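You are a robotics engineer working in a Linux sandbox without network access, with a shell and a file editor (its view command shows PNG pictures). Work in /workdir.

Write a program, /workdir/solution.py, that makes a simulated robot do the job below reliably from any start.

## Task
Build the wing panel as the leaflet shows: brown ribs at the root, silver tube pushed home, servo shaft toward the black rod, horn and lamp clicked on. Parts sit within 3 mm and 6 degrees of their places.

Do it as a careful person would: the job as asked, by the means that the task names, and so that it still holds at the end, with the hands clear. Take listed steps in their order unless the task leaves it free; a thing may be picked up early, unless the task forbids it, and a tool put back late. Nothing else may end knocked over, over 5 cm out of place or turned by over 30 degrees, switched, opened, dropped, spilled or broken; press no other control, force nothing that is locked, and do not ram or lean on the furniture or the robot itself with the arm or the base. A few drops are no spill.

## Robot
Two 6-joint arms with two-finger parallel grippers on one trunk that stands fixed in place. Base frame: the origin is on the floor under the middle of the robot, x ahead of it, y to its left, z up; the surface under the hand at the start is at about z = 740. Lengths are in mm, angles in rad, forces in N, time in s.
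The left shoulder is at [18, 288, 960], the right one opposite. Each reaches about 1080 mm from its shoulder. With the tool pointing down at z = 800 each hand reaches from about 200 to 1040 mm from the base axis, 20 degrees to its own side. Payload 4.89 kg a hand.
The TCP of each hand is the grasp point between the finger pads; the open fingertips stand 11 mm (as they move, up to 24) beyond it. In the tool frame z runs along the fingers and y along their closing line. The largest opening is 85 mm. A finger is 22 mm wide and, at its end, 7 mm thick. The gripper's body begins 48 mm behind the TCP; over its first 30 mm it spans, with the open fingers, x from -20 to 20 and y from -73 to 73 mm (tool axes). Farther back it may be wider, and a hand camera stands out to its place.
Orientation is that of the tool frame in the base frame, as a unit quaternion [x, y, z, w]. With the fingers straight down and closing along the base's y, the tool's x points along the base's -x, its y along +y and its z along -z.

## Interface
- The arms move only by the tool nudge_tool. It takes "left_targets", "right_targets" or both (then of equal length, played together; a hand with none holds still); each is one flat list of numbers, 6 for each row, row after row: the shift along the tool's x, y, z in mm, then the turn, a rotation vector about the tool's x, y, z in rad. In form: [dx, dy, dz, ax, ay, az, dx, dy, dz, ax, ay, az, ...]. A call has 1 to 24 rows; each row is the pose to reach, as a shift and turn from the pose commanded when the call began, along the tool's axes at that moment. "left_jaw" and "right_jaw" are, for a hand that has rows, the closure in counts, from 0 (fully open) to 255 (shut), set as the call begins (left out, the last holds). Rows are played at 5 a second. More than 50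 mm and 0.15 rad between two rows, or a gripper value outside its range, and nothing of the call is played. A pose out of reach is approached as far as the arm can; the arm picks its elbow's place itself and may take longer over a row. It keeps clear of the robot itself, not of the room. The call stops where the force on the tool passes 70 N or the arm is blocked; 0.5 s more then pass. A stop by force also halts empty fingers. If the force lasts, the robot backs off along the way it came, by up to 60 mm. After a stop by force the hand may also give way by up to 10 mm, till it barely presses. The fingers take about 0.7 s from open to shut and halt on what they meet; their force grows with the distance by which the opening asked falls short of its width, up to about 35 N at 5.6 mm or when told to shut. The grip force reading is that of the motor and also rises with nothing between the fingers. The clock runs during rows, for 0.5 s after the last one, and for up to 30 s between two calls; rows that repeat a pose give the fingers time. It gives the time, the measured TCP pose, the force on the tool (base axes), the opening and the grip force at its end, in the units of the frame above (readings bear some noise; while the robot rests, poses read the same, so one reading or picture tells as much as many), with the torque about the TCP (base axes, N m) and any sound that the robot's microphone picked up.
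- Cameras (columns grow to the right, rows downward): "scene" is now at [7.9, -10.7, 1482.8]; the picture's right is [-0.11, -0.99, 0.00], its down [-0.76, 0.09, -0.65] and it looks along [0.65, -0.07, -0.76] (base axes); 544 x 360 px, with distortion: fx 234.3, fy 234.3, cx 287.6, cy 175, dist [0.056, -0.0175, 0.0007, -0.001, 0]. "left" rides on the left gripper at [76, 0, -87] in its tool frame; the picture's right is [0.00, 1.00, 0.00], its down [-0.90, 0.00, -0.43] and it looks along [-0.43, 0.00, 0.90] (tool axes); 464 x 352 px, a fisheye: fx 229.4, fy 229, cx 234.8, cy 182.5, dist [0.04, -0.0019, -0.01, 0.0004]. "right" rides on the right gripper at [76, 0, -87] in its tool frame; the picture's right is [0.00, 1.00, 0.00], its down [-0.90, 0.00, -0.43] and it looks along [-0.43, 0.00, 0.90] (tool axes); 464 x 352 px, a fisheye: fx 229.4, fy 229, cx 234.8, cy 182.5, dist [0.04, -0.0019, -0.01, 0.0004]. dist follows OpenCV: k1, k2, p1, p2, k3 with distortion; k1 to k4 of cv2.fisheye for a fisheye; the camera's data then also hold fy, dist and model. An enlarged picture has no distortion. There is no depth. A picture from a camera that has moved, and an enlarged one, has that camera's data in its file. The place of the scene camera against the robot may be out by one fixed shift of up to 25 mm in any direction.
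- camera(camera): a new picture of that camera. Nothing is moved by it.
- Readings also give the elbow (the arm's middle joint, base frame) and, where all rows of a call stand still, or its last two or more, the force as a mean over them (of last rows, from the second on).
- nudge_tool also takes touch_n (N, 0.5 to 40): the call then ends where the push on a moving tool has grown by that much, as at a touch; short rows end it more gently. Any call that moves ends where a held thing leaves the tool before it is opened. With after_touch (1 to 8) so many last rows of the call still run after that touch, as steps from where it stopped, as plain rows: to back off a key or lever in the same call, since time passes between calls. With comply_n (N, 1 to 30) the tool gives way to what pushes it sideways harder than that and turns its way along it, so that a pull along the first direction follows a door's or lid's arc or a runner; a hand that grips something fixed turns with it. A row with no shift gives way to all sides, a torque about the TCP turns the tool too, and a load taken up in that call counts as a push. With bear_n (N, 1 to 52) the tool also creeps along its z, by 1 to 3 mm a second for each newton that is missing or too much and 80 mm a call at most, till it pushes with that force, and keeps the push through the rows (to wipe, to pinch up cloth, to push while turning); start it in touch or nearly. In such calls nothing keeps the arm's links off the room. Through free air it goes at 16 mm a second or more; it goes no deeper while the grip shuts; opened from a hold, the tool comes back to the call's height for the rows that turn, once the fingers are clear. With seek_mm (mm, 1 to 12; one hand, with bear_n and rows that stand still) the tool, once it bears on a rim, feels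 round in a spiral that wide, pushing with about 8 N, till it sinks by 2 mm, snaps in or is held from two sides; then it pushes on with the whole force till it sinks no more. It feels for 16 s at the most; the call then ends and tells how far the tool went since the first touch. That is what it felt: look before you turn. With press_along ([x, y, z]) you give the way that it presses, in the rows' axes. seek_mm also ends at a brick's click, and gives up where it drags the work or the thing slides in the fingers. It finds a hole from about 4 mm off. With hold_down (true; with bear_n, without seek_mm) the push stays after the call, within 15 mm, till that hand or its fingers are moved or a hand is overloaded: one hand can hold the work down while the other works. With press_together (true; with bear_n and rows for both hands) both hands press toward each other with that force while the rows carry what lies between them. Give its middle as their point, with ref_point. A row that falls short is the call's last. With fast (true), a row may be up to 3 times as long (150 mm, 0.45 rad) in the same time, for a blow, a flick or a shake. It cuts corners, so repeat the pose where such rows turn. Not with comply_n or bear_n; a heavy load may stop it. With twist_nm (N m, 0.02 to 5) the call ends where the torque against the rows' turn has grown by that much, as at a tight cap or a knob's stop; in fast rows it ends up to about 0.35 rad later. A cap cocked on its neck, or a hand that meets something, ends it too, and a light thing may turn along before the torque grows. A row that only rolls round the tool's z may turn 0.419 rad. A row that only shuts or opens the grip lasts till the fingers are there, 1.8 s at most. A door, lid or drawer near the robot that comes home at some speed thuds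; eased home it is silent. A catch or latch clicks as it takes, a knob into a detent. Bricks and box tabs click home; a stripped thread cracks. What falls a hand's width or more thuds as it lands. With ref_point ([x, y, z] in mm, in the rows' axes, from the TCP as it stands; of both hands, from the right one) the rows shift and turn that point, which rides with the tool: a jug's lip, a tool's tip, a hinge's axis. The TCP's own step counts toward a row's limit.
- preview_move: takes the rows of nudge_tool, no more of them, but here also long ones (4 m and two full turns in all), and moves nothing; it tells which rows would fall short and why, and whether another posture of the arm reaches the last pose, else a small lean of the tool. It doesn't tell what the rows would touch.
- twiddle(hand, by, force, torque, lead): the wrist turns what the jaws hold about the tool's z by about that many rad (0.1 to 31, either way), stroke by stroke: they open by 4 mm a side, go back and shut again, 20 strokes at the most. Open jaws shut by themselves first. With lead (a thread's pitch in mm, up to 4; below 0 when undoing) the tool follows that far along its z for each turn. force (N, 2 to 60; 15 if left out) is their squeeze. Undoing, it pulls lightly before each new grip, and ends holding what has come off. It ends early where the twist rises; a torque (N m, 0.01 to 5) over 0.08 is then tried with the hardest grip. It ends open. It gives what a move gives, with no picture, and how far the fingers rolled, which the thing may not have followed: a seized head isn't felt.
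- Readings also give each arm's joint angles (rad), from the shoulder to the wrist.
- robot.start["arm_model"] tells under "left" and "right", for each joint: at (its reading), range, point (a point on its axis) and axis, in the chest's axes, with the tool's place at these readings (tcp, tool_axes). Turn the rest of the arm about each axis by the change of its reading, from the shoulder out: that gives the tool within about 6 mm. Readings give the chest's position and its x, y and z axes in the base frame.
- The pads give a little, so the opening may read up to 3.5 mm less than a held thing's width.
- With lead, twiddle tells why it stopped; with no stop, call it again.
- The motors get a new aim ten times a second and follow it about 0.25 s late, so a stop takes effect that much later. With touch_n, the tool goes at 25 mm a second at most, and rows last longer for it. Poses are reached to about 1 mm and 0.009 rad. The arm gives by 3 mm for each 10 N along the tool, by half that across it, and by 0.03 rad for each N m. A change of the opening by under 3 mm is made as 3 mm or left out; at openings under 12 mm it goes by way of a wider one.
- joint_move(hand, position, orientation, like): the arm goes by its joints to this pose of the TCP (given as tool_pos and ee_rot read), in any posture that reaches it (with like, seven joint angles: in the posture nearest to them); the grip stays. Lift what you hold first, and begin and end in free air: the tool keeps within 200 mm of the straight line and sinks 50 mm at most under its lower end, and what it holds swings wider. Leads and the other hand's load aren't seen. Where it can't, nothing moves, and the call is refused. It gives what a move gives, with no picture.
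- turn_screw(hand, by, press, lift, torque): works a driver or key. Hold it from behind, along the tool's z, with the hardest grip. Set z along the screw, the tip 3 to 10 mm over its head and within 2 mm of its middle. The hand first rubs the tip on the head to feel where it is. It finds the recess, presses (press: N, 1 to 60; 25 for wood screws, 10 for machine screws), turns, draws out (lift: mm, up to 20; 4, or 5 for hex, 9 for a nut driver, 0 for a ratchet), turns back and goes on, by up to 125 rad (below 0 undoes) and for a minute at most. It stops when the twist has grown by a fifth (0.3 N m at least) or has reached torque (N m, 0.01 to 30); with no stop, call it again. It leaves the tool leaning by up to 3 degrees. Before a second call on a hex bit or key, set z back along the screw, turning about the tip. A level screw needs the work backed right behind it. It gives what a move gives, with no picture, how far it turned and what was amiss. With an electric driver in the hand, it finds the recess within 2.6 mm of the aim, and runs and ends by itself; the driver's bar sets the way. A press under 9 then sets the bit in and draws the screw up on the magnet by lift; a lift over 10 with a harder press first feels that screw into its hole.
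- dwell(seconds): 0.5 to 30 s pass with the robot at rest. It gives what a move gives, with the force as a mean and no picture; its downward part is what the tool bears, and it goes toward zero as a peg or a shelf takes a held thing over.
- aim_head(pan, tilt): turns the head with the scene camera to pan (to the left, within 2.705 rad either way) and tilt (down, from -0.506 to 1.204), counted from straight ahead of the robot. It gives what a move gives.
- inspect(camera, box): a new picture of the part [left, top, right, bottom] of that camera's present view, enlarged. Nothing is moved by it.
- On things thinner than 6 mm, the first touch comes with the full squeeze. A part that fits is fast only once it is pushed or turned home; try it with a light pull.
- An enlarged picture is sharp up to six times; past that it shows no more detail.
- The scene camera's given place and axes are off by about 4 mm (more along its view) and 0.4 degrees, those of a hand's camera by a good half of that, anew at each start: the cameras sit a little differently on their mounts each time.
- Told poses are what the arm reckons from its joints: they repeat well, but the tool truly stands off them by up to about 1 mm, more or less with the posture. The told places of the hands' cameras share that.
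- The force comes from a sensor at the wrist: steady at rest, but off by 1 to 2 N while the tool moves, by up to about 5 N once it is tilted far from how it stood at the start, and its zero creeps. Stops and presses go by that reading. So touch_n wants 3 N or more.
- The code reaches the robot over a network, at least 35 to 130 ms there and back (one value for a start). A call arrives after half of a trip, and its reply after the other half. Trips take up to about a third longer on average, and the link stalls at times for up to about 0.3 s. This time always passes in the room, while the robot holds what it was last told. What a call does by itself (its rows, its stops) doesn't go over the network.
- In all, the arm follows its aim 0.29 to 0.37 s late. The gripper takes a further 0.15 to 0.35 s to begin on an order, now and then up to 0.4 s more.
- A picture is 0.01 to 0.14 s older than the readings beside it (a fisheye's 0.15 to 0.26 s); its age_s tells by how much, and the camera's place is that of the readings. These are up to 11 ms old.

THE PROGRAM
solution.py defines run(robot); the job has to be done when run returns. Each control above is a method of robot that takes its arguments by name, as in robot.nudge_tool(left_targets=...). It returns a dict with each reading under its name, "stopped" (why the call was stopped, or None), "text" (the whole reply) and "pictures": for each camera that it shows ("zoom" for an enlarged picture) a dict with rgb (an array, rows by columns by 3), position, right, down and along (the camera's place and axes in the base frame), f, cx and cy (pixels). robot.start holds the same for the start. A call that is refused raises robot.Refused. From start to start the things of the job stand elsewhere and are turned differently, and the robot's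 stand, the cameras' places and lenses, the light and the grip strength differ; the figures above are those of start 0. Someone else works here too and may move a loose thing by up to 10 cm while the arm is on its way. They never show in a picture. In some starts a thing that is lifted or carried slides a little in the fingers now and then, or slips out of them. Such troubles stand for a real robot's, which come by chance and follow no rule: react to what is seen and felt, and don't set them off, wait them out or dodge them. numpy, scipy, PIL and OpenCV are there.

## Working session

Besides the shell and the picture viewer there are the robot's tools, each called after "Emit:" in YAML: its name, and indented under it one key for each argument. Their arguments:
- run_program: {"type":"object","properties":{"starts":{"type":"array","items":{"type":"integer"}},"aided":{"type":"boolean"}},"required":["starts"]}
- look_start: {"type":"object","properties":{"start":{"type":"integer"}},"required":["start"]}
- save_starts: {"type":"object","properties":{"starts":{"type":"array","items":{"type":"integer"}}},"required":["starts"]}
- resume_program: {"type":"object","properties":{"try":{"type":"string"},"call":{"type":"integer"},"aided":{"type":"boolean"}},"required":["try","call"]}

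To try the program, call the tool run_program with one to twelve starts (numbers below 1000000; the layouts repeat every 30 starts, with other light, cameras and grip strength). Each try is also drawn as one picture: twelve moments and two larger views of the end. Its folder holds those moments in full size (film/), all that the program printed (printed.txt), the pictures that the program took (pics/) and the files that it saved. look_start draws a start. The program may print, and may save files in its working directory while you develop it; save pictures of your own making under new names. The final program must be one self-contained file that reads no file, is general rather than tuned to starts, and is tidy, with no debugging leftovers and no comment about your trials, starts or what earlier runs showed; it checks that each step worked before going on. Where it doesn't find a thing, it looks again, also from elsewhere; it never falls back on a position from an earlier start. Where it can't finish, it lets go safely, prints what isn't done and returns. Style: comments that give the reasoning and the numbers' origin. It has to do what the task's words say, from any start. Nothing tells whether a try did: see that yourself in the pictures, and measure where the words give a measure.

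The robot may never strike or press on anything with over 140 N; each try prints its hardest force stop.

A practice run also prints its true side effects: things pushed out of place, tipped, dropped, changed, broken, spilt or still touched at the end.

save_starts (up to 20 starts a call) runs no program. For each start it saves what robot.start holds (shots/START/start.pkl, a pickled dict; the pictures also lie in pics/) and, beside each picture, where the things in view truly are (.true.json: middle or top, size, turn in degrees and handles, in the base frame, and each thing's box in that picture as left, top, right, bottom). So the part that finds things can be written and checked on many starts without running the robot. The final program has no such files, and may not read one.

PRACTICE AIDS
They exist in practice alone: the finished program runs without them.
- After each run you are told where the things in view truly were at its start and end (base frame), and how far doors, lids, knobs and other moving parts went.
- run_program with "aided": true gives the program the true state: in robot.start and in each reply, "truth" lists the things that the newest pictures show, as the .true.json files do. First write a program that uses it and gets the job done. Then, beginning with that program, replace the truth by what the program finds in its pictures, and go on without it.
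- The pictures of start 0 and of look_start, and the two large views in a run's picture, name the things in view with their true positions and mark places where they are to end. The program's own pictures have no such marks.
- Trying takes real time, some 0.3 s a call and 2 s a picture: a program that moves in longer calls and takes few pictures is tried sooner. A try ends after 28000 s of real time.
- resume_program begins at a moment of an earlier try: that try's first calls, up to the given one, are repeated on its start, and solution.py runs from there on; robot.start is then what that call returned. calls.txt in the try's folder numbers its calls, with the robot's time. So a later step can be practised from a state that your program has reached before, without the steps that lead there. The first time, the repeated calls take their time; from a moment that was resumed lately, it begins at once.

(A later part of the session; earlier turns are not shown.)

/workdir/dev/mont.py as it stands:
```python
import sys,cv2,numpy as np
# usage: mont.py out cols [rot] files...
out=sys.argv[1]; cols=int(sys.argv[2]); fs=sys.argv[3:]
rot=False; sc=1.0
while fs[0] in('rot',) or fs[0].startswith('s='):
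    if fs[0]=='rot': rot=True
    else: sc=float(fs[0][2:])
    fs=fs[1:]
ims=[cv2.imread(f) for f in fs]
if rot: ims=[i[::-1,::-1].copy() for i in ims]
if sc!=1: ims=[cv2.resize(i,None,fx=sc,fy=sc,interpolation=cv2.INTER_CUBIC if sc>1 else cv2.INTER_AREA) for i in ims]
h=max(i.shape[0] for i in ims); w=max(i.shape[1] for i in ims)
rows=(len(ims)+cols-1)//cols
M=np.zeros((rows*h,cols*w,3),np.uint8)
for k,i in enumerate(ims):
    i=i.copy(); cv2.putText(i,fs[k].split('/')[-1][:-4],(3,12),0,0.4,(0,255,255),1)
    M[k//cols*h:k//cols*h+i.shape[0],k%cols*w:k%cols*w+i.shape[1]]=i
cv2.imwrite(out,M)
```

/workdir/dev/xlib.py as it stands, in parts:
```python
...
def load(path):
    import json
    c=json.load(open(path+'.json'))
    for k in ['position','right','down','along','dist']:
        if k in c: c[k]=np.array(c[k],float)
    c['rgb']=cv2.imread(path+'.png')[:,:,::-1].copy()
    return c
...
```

View /tmp/m.png

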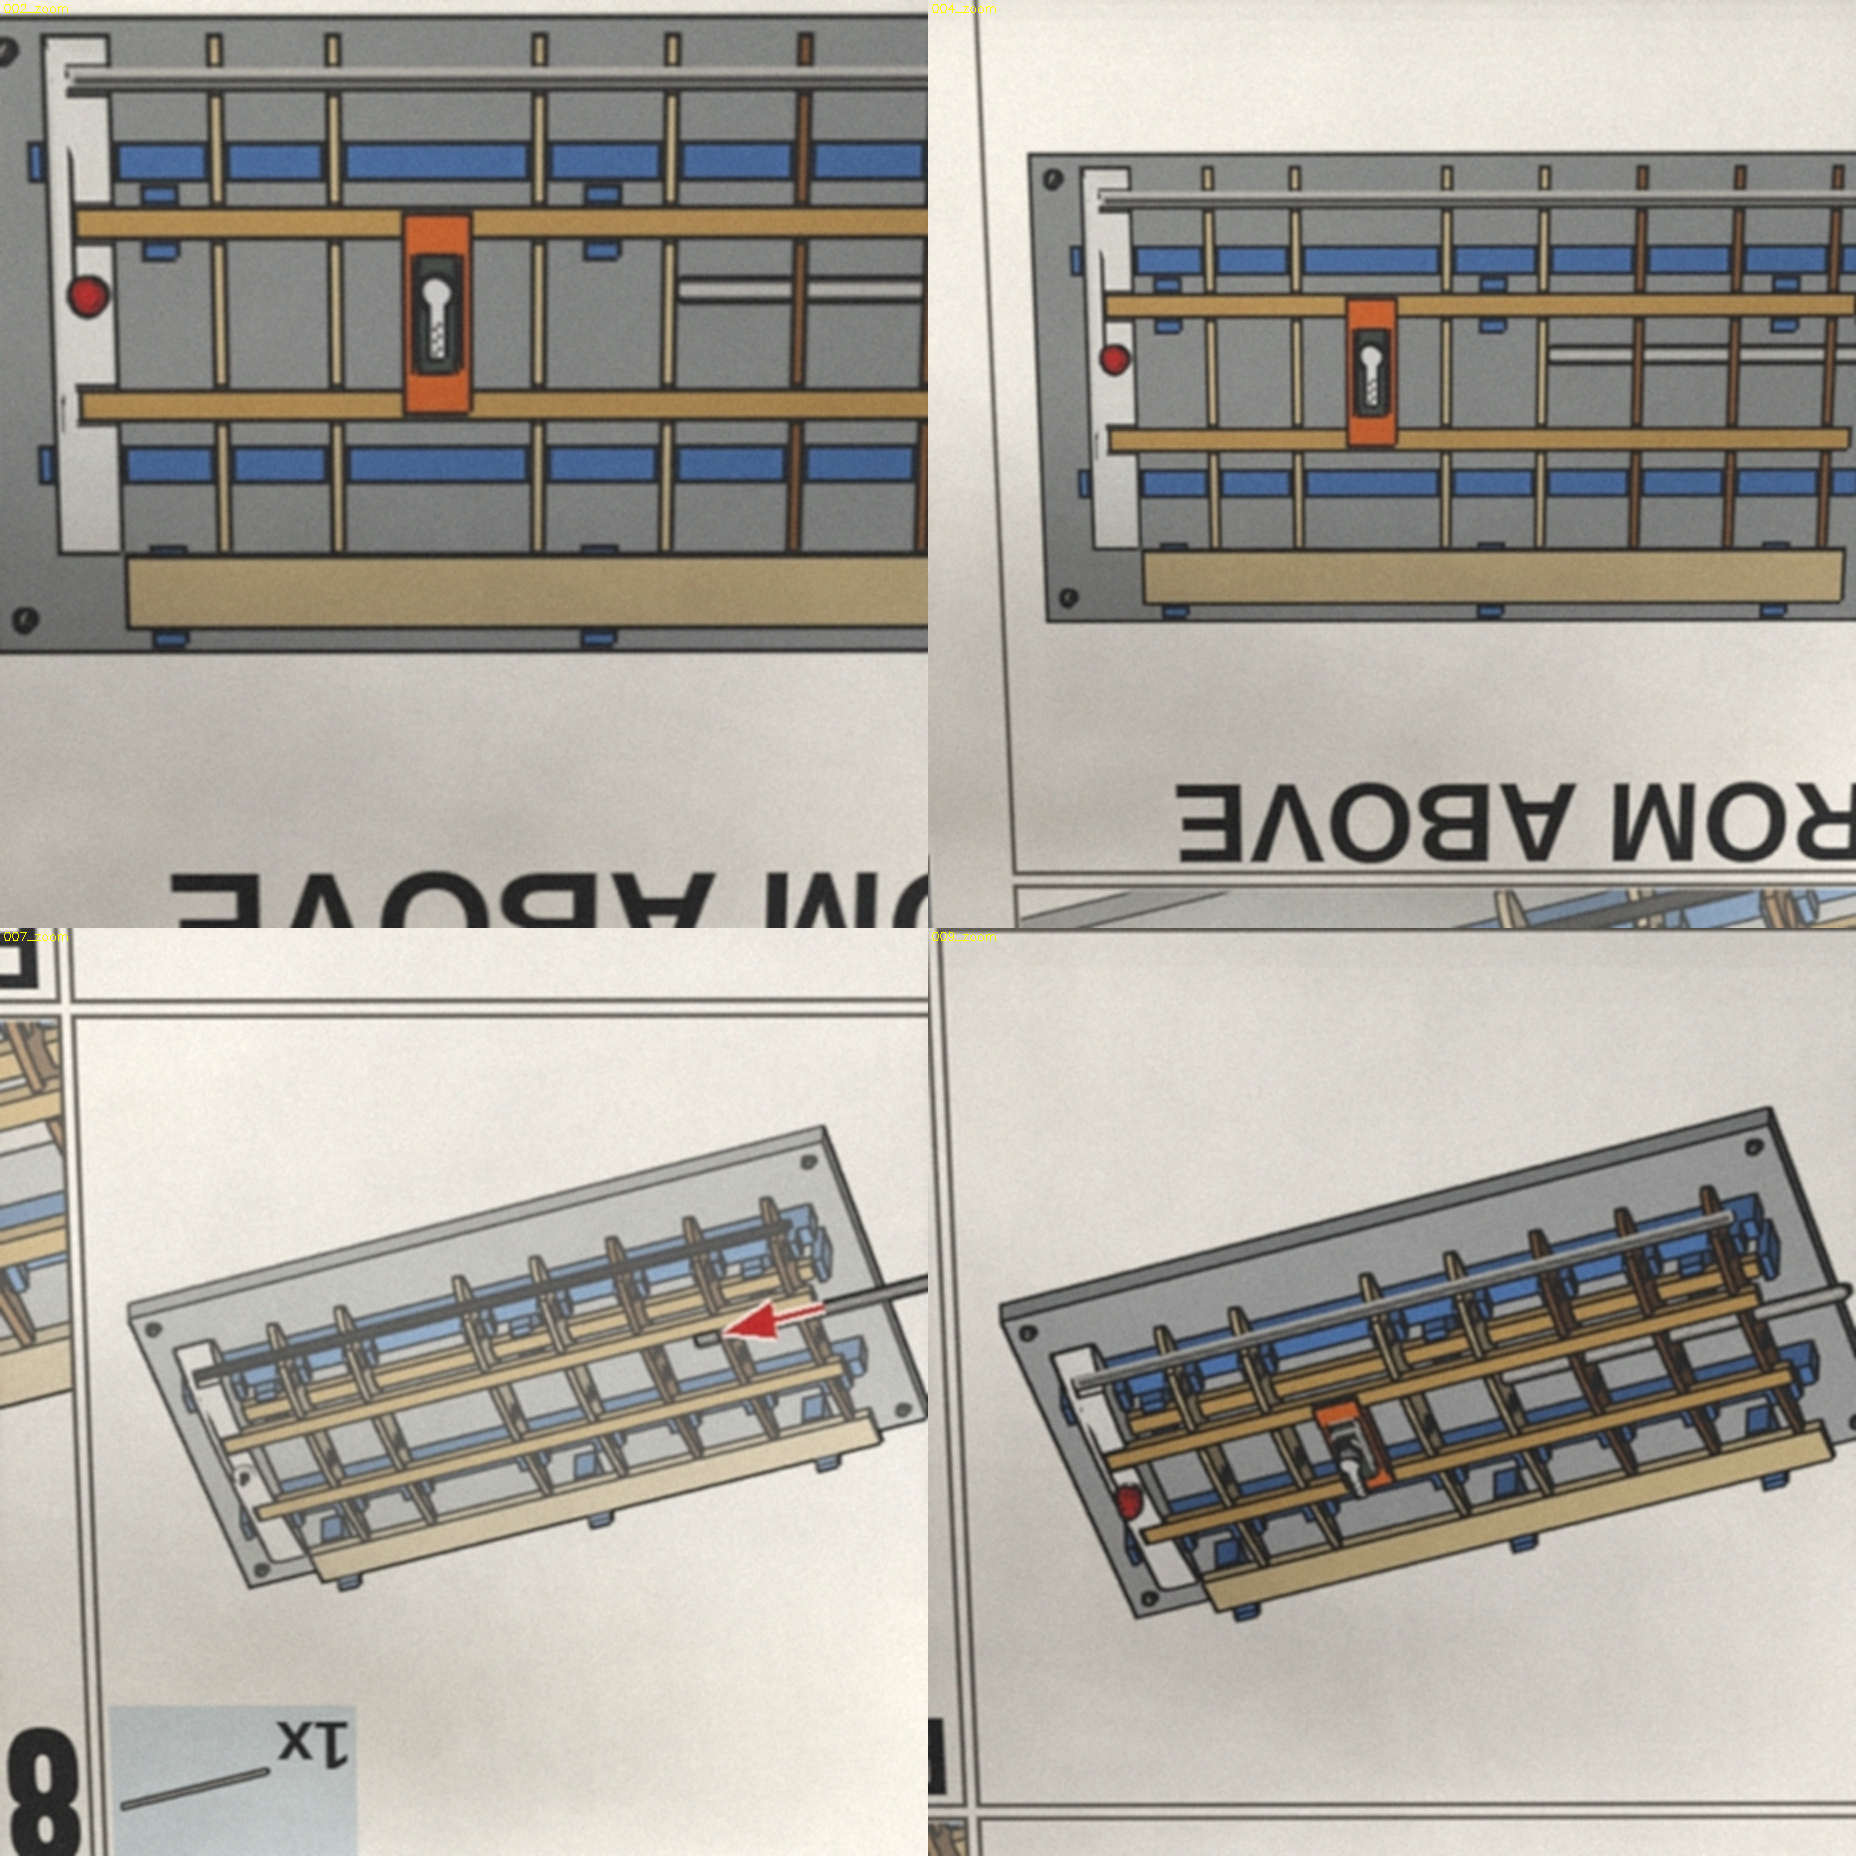

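```bash
cd /workdir; python dev/mont.py /tmp/m.png 3 runs/010_start6/pics/006_zoom.png runs/010_start6/pics/007_zoom.png runs/010_start6/pics/008_zoom.png runs/010_start10/pics/00[678]_zoom.png runs/010_start17/pics/00[678]_zoom.png runs/010_start18/pics/00[678]_zoom.png;  python dev/mont.py /tmp/m2.png 4 rot runs/010_start{6,10,17,18}/pics/01[04]_zoom.png
```

```text
(no output)
```

View /tmp/m.png

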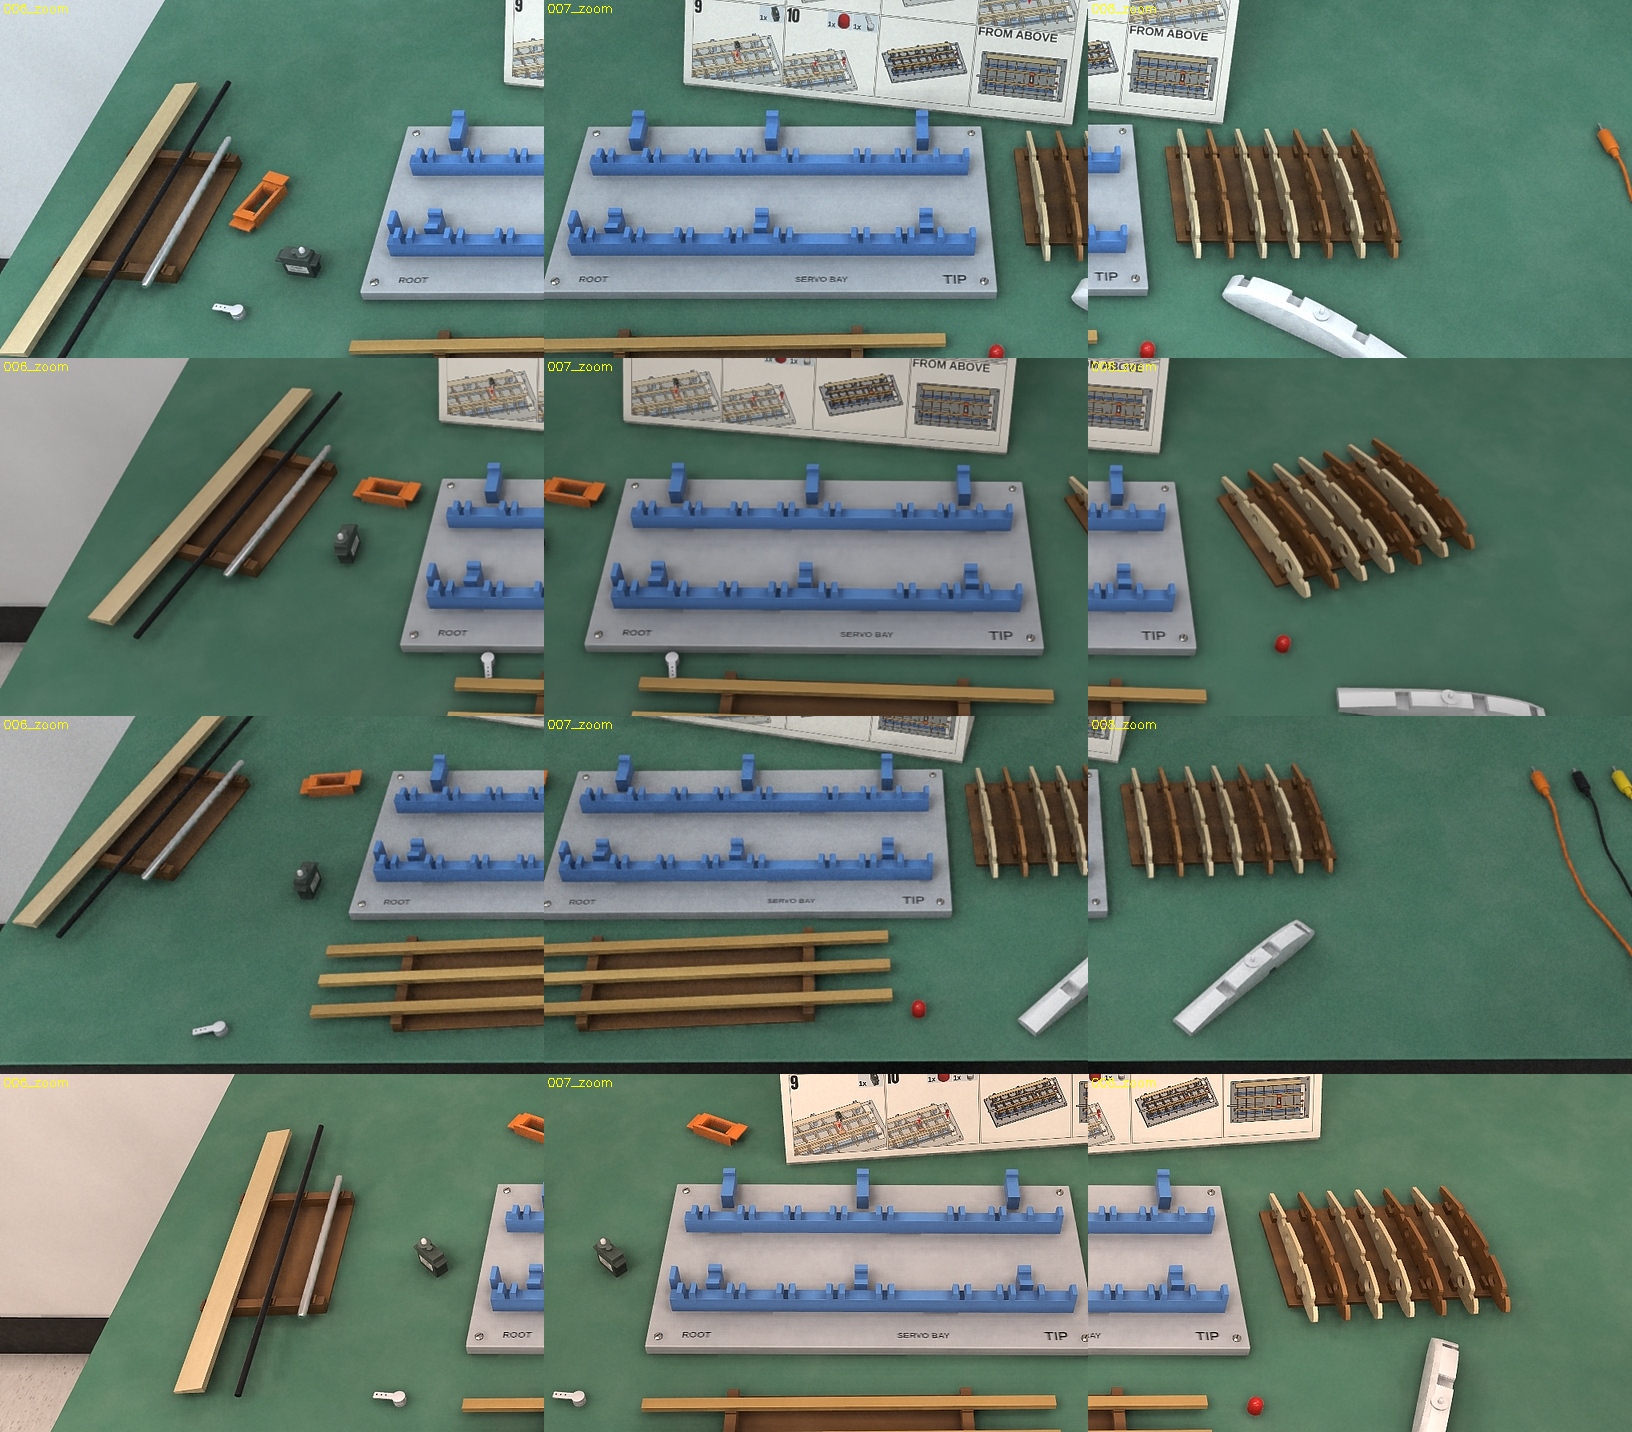

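View /tmp/m2.png

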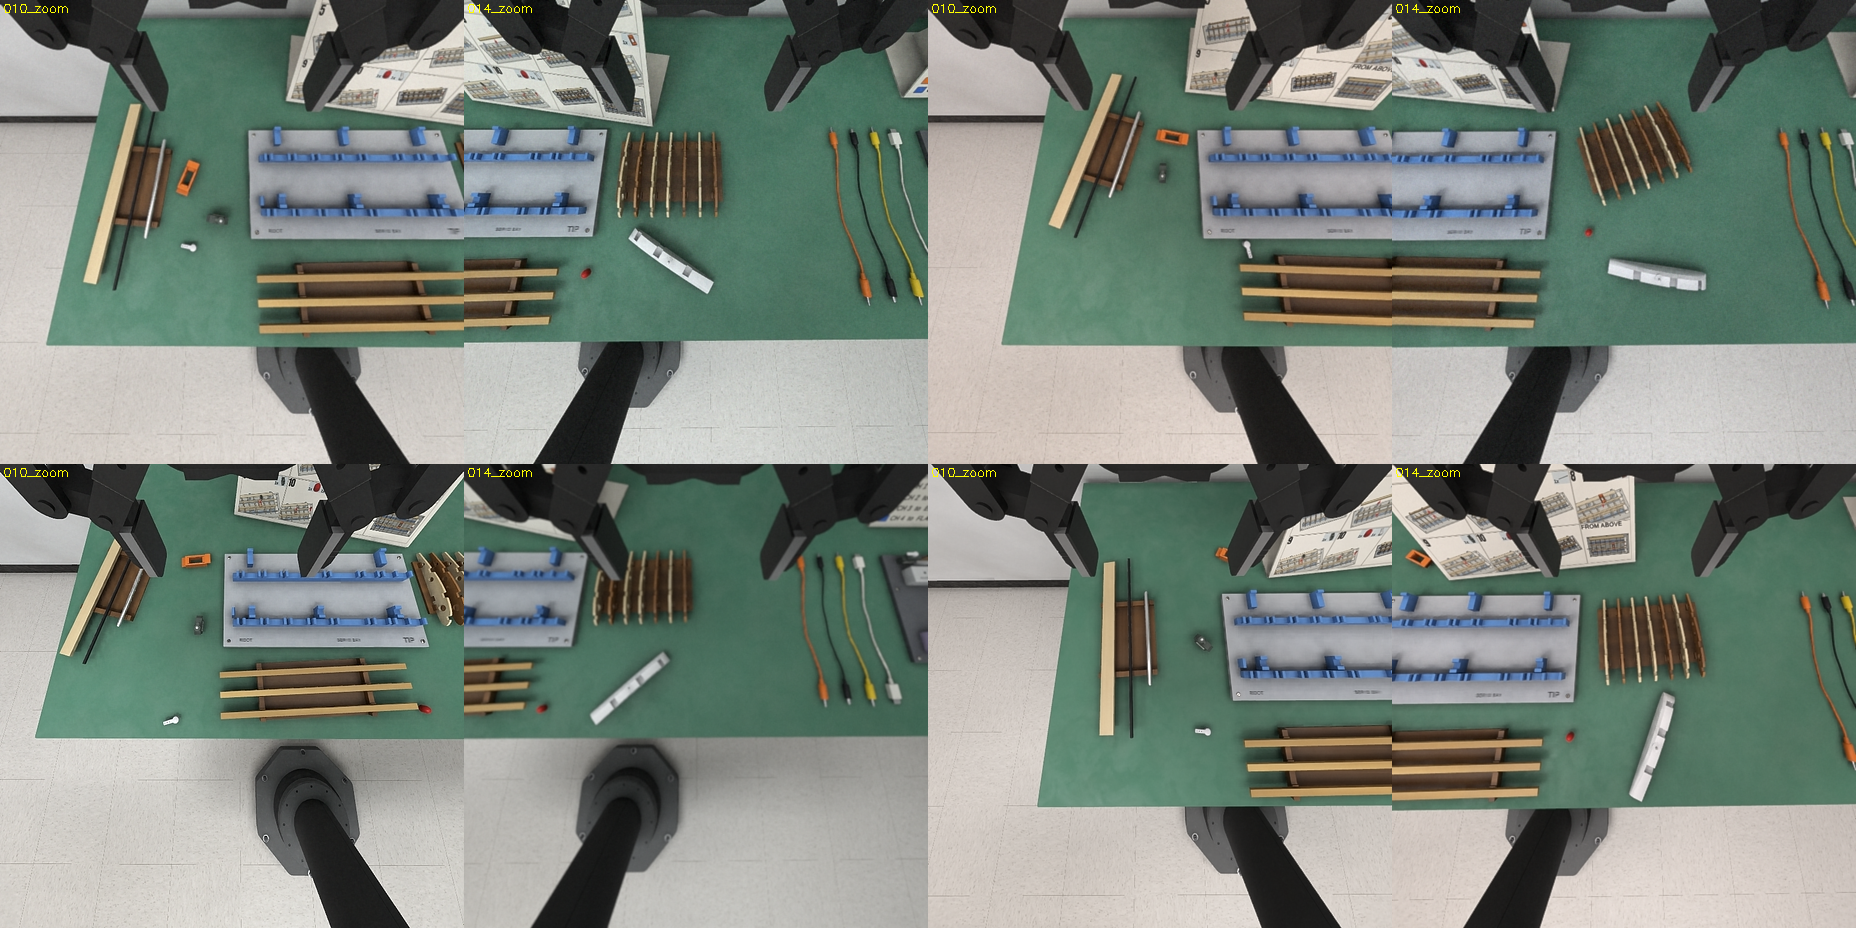

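```bash
cd /workdir; cat runs/010_start6/pics/006_zoom.json; echo; cat runs/010_start6/pics/007_zoom.json; echo; cat runs/010_start6/pics/005_scene.json; echo;  cat runs/010_start6/pics/010_zoom.json; echo; cat runs/010_start6/calls.txt | cut -c1-200; ls shots/6 shots/6/pics; python - <<'E'
import json
t=json.load(open('/workdir/shots/6/pics/000_scene.true.json'))
for x in (t if isinstance(t,list) else t['things']): print(x)
E
```

```text
{"position": [12.9, 0.1, 1488.9], "right": [0.0011, -1.0, 0.0], "down": [-0.7179, -0.0008, -0.6962], "along": [0.6962, 0.0008, -0.7179], "f": 1019.4, "cx": 700.5, "cy": 145.4, "age_s": 0.046}
{"position": [12.9, 0.1, 1488.9], "right": [0.0011, -1.0, 0.0], "down": [-0.7179, -0.0008, -0.6962], "along": [0.6962, 0.0008, -0.7179], "f": 1011.6, "cx": 334.5, "cy": 145.5, "age_s": 0.046}
{"position": [12.9, 0.1, 1488.9], "right": [0.0012, -1.0, 0.0], "down": [-0.7179, -0.0008, -0.6962], "along": [0.6962, 0.0008, -0.7179], "f": 223.9, "cx": 287.6, "cy": 175.0, "fy": 223.9, "dist": [0.056, -0.0175, 0.0007, -0.001, 0], "model": "radial", "age_s": 0.026}
{"position": [616.7, 330.8, 1137.3], "right": [0.0022, 1.0, 0.0029], "down": [0.9556, -0.003, 0.2944], "along": [0.2944, 0.0021, -0.9556], "f": 192.1, "cx": 231.3, "cy": 321.4, "age_s": 0.19}
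1 2.3 s nudge_tool
2 5.2 s nudge_tool
3 6.4 s aim_head
4 6.5 s camera
5 6.6 s inspect
6 6.7 s inspect
7 6.8 s inspect
8 9.9 s nudge_tool
9 10.0 s inspect
10 13.2 s nudge_tool
11 15.7 s nudge_tool
12 15.8 s inspect
shots/6:
pics
start.pkl

shots/6/pics:
000_left.json
000_left.png
000_left.true.json
000_right.json
000_right.png
000_right.true.json
000_scene.json
000_scene.png
000_scene.true.json
{'name': 'spruce spar', 'centre': [427.0, 116.0, 757.0], 'size': [350.0, 10.0, 6.0], 'yaw': -89.0, 'tilt': 0, 'foot_top_z': [754.0, 760.0], 'box': [236, 205, 330, 223]}
{'name': 'spruce spar', 'centre': [461.0, 116.0, 757.0], 'size': [350.0, 10.0, 6.0], 'yaw': -89.0, 'tilt': 0, 'foot_top_z': [754.0, 760.0], 'box': [239, 198, 330, 214]}
{'name': 'spruce spar', 'centre': [495.0, 117.0, 757.0], 'size': [350.0, 10.0, 6.0], 'yaw': -89.0, 'tilt': 0, 'foot_top_z': [754.0, 760.0], 'box': [242, 191, 331, 206]}
{'name': 'plywood rib', 'centre': [670.0, -275.0, 759.0], 'size': [4.0, 170.0, 28.0], 'yaw': -90.0, 'tilt': 0, 'foot_top_z': [745.0, 773.0], 'box': [384, 165, 390, 197]}
{'name': 'plywood rib', 'centre': [670.0, -185.0, 759.0], 'size': [4.0, 170.0, 28.0], 'yaw': -90.0, 'tilt': 0, 'foot_top_z': [745.0, 773.0], 'box': [362, 163, 366, 192]}
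{'name': 'plywood rib', 'centre': [670.0, -335.0, 759.0], 'size': [4.0, 170.0, 28.0], 'yaw': -90.0, 'tilt': 0, 'foot_top_z': [745.0, 773.0], 'box': [398, 167, 406, 199]}
{'name': 'balsa rib', 'centre': [670.0, -155.0, 759.0], 'size': [4.0, 170.0, 28.0], 'yaw': -90.0, 'tilt': 0, 'foot_top_z': [745.0, 773.0], 'box': [356, 161, 358, 191]}
{'name': 'balsa rib', 'centre': [670.0, -245.0, 759.0], 'size': [4.0, 170.0, 28.0], 'yaw': -90.0, 'tilt': 0, 'foot_top_z': [745.0, 773.0], 'box': [377, 164, 382, 195]}
{'name': 'balsa rib', 'centre': [670.0, -305.0, 759.0], 'size': [4.0, 170.0, 28.0], 'yaw': -90.0, 'tilt': 0, 'foot_top_z': [745.0, 773.0], 'box': [391, 166, 398, 197]}
{'name': 'balsa rib', 'centre': [670.0, -215.0, 759.0], 'size': [4.0, 170.0, 28.0], 'yaw': -90.0, 'tilt': 0, 'foot_top_z': [745.0, 773.0], 'box': [370, 163, 374, 194]}
{'name': 'white wing tip', 'centre': [513.0, -250.0, 757.0], 'size': [22.0, 170.0, 34.0], 'yaw': 148.0, 'tilt': 0, 'foot_top_z': [740.0, 774.0], 'box': [362, 196, 406, 229]}
{'name': 'carbon rod', 'centre': [649.0, 517.0, 757.0], 'size': [350.0, 6.0, 6.0], 'yaw': -5.0, 'tilt': 15, 'foot_top_z': [753.0, 761.0], 'box': [183, 133, 223, 187]}
{'name': 'aluminium joiner tube', 'centre': [646.0, 481.0, 758.0], 'size': [185.0, 8.0, 8.0], 'yaw': -5.0, 'tilt': 15, 'foot_top_z': [753.0, 763.0], 'box': [202, 145, 223, 174]}
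{'name': 'trailing edge strip', 'centre': [653.0, 560.0, 756.0], 'size': [336.0, 25.0, 6.0], 'yaw': -5.0, 'tilt': 5, 'foot_top_z': [752.0, 760.0], 'box': [172, 132, 217, 184]}
{'name': 'servo mount', 'centre': [662.0, 422.0, 747.0], 'size': [23.0, 66.0, 15.0], 'yaw': 70.0, 'tilt': 0, 'foot_top_z': [740.0, 755.0], 'box': [220, 153, 233, 165]}
{'name': 'aileron servo', 'centre': [585.0, 361.0, 757.0], 'size': [39.0, 13.0, 34.0], 'yaw': 81.0, 'tilt': 0, 'foot_top_z': [740.0, 774.0], 'box': [229, 169, 238, 177]}
```

```bash
cd /workdir; python dev/mont.py /tmp/m.png 4 rot runs/009_start0/pics/0{25,28,30,72,75,80}_zoom.png runs/007_start0/pics/0{71,74}_zoom.png; ls runs/008_start0/pics | grep png | tr '\n' ' '; ls runs/009_start0/pics | grep png | tr '\n' ' '
```

```text
000_left.png 000_right.png 000_scene.png 034_right.png 035_zoom.png 039_zoom.png 040_zoom.png 041_zoom.png 043_zoom.png 055_right.png 056_zoom.png 059_zoom.png 060_zoom.png 061_zoom.png 064_zoom.png 075_right.png 076_zoom.png 080_zoom.png 081_zoom.png 082_zoom.png 084_zoom.png 000_left.png 000_right.png 000_scene.png 012_zoom.png 015_zoom.png 018_zoom.png 020_zoom.png 023_zoom.png 025_zoom.png 028_zoom.png 030_zoom.png 036_zoom.png 040_zoom.png 042_zoom.png 054_zoom.png 058_zoom.png 067_zoom.png 070_zoom.png 072_zoom.png 075_zoom.png 077_zoom.png 080_zoom.png 
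```

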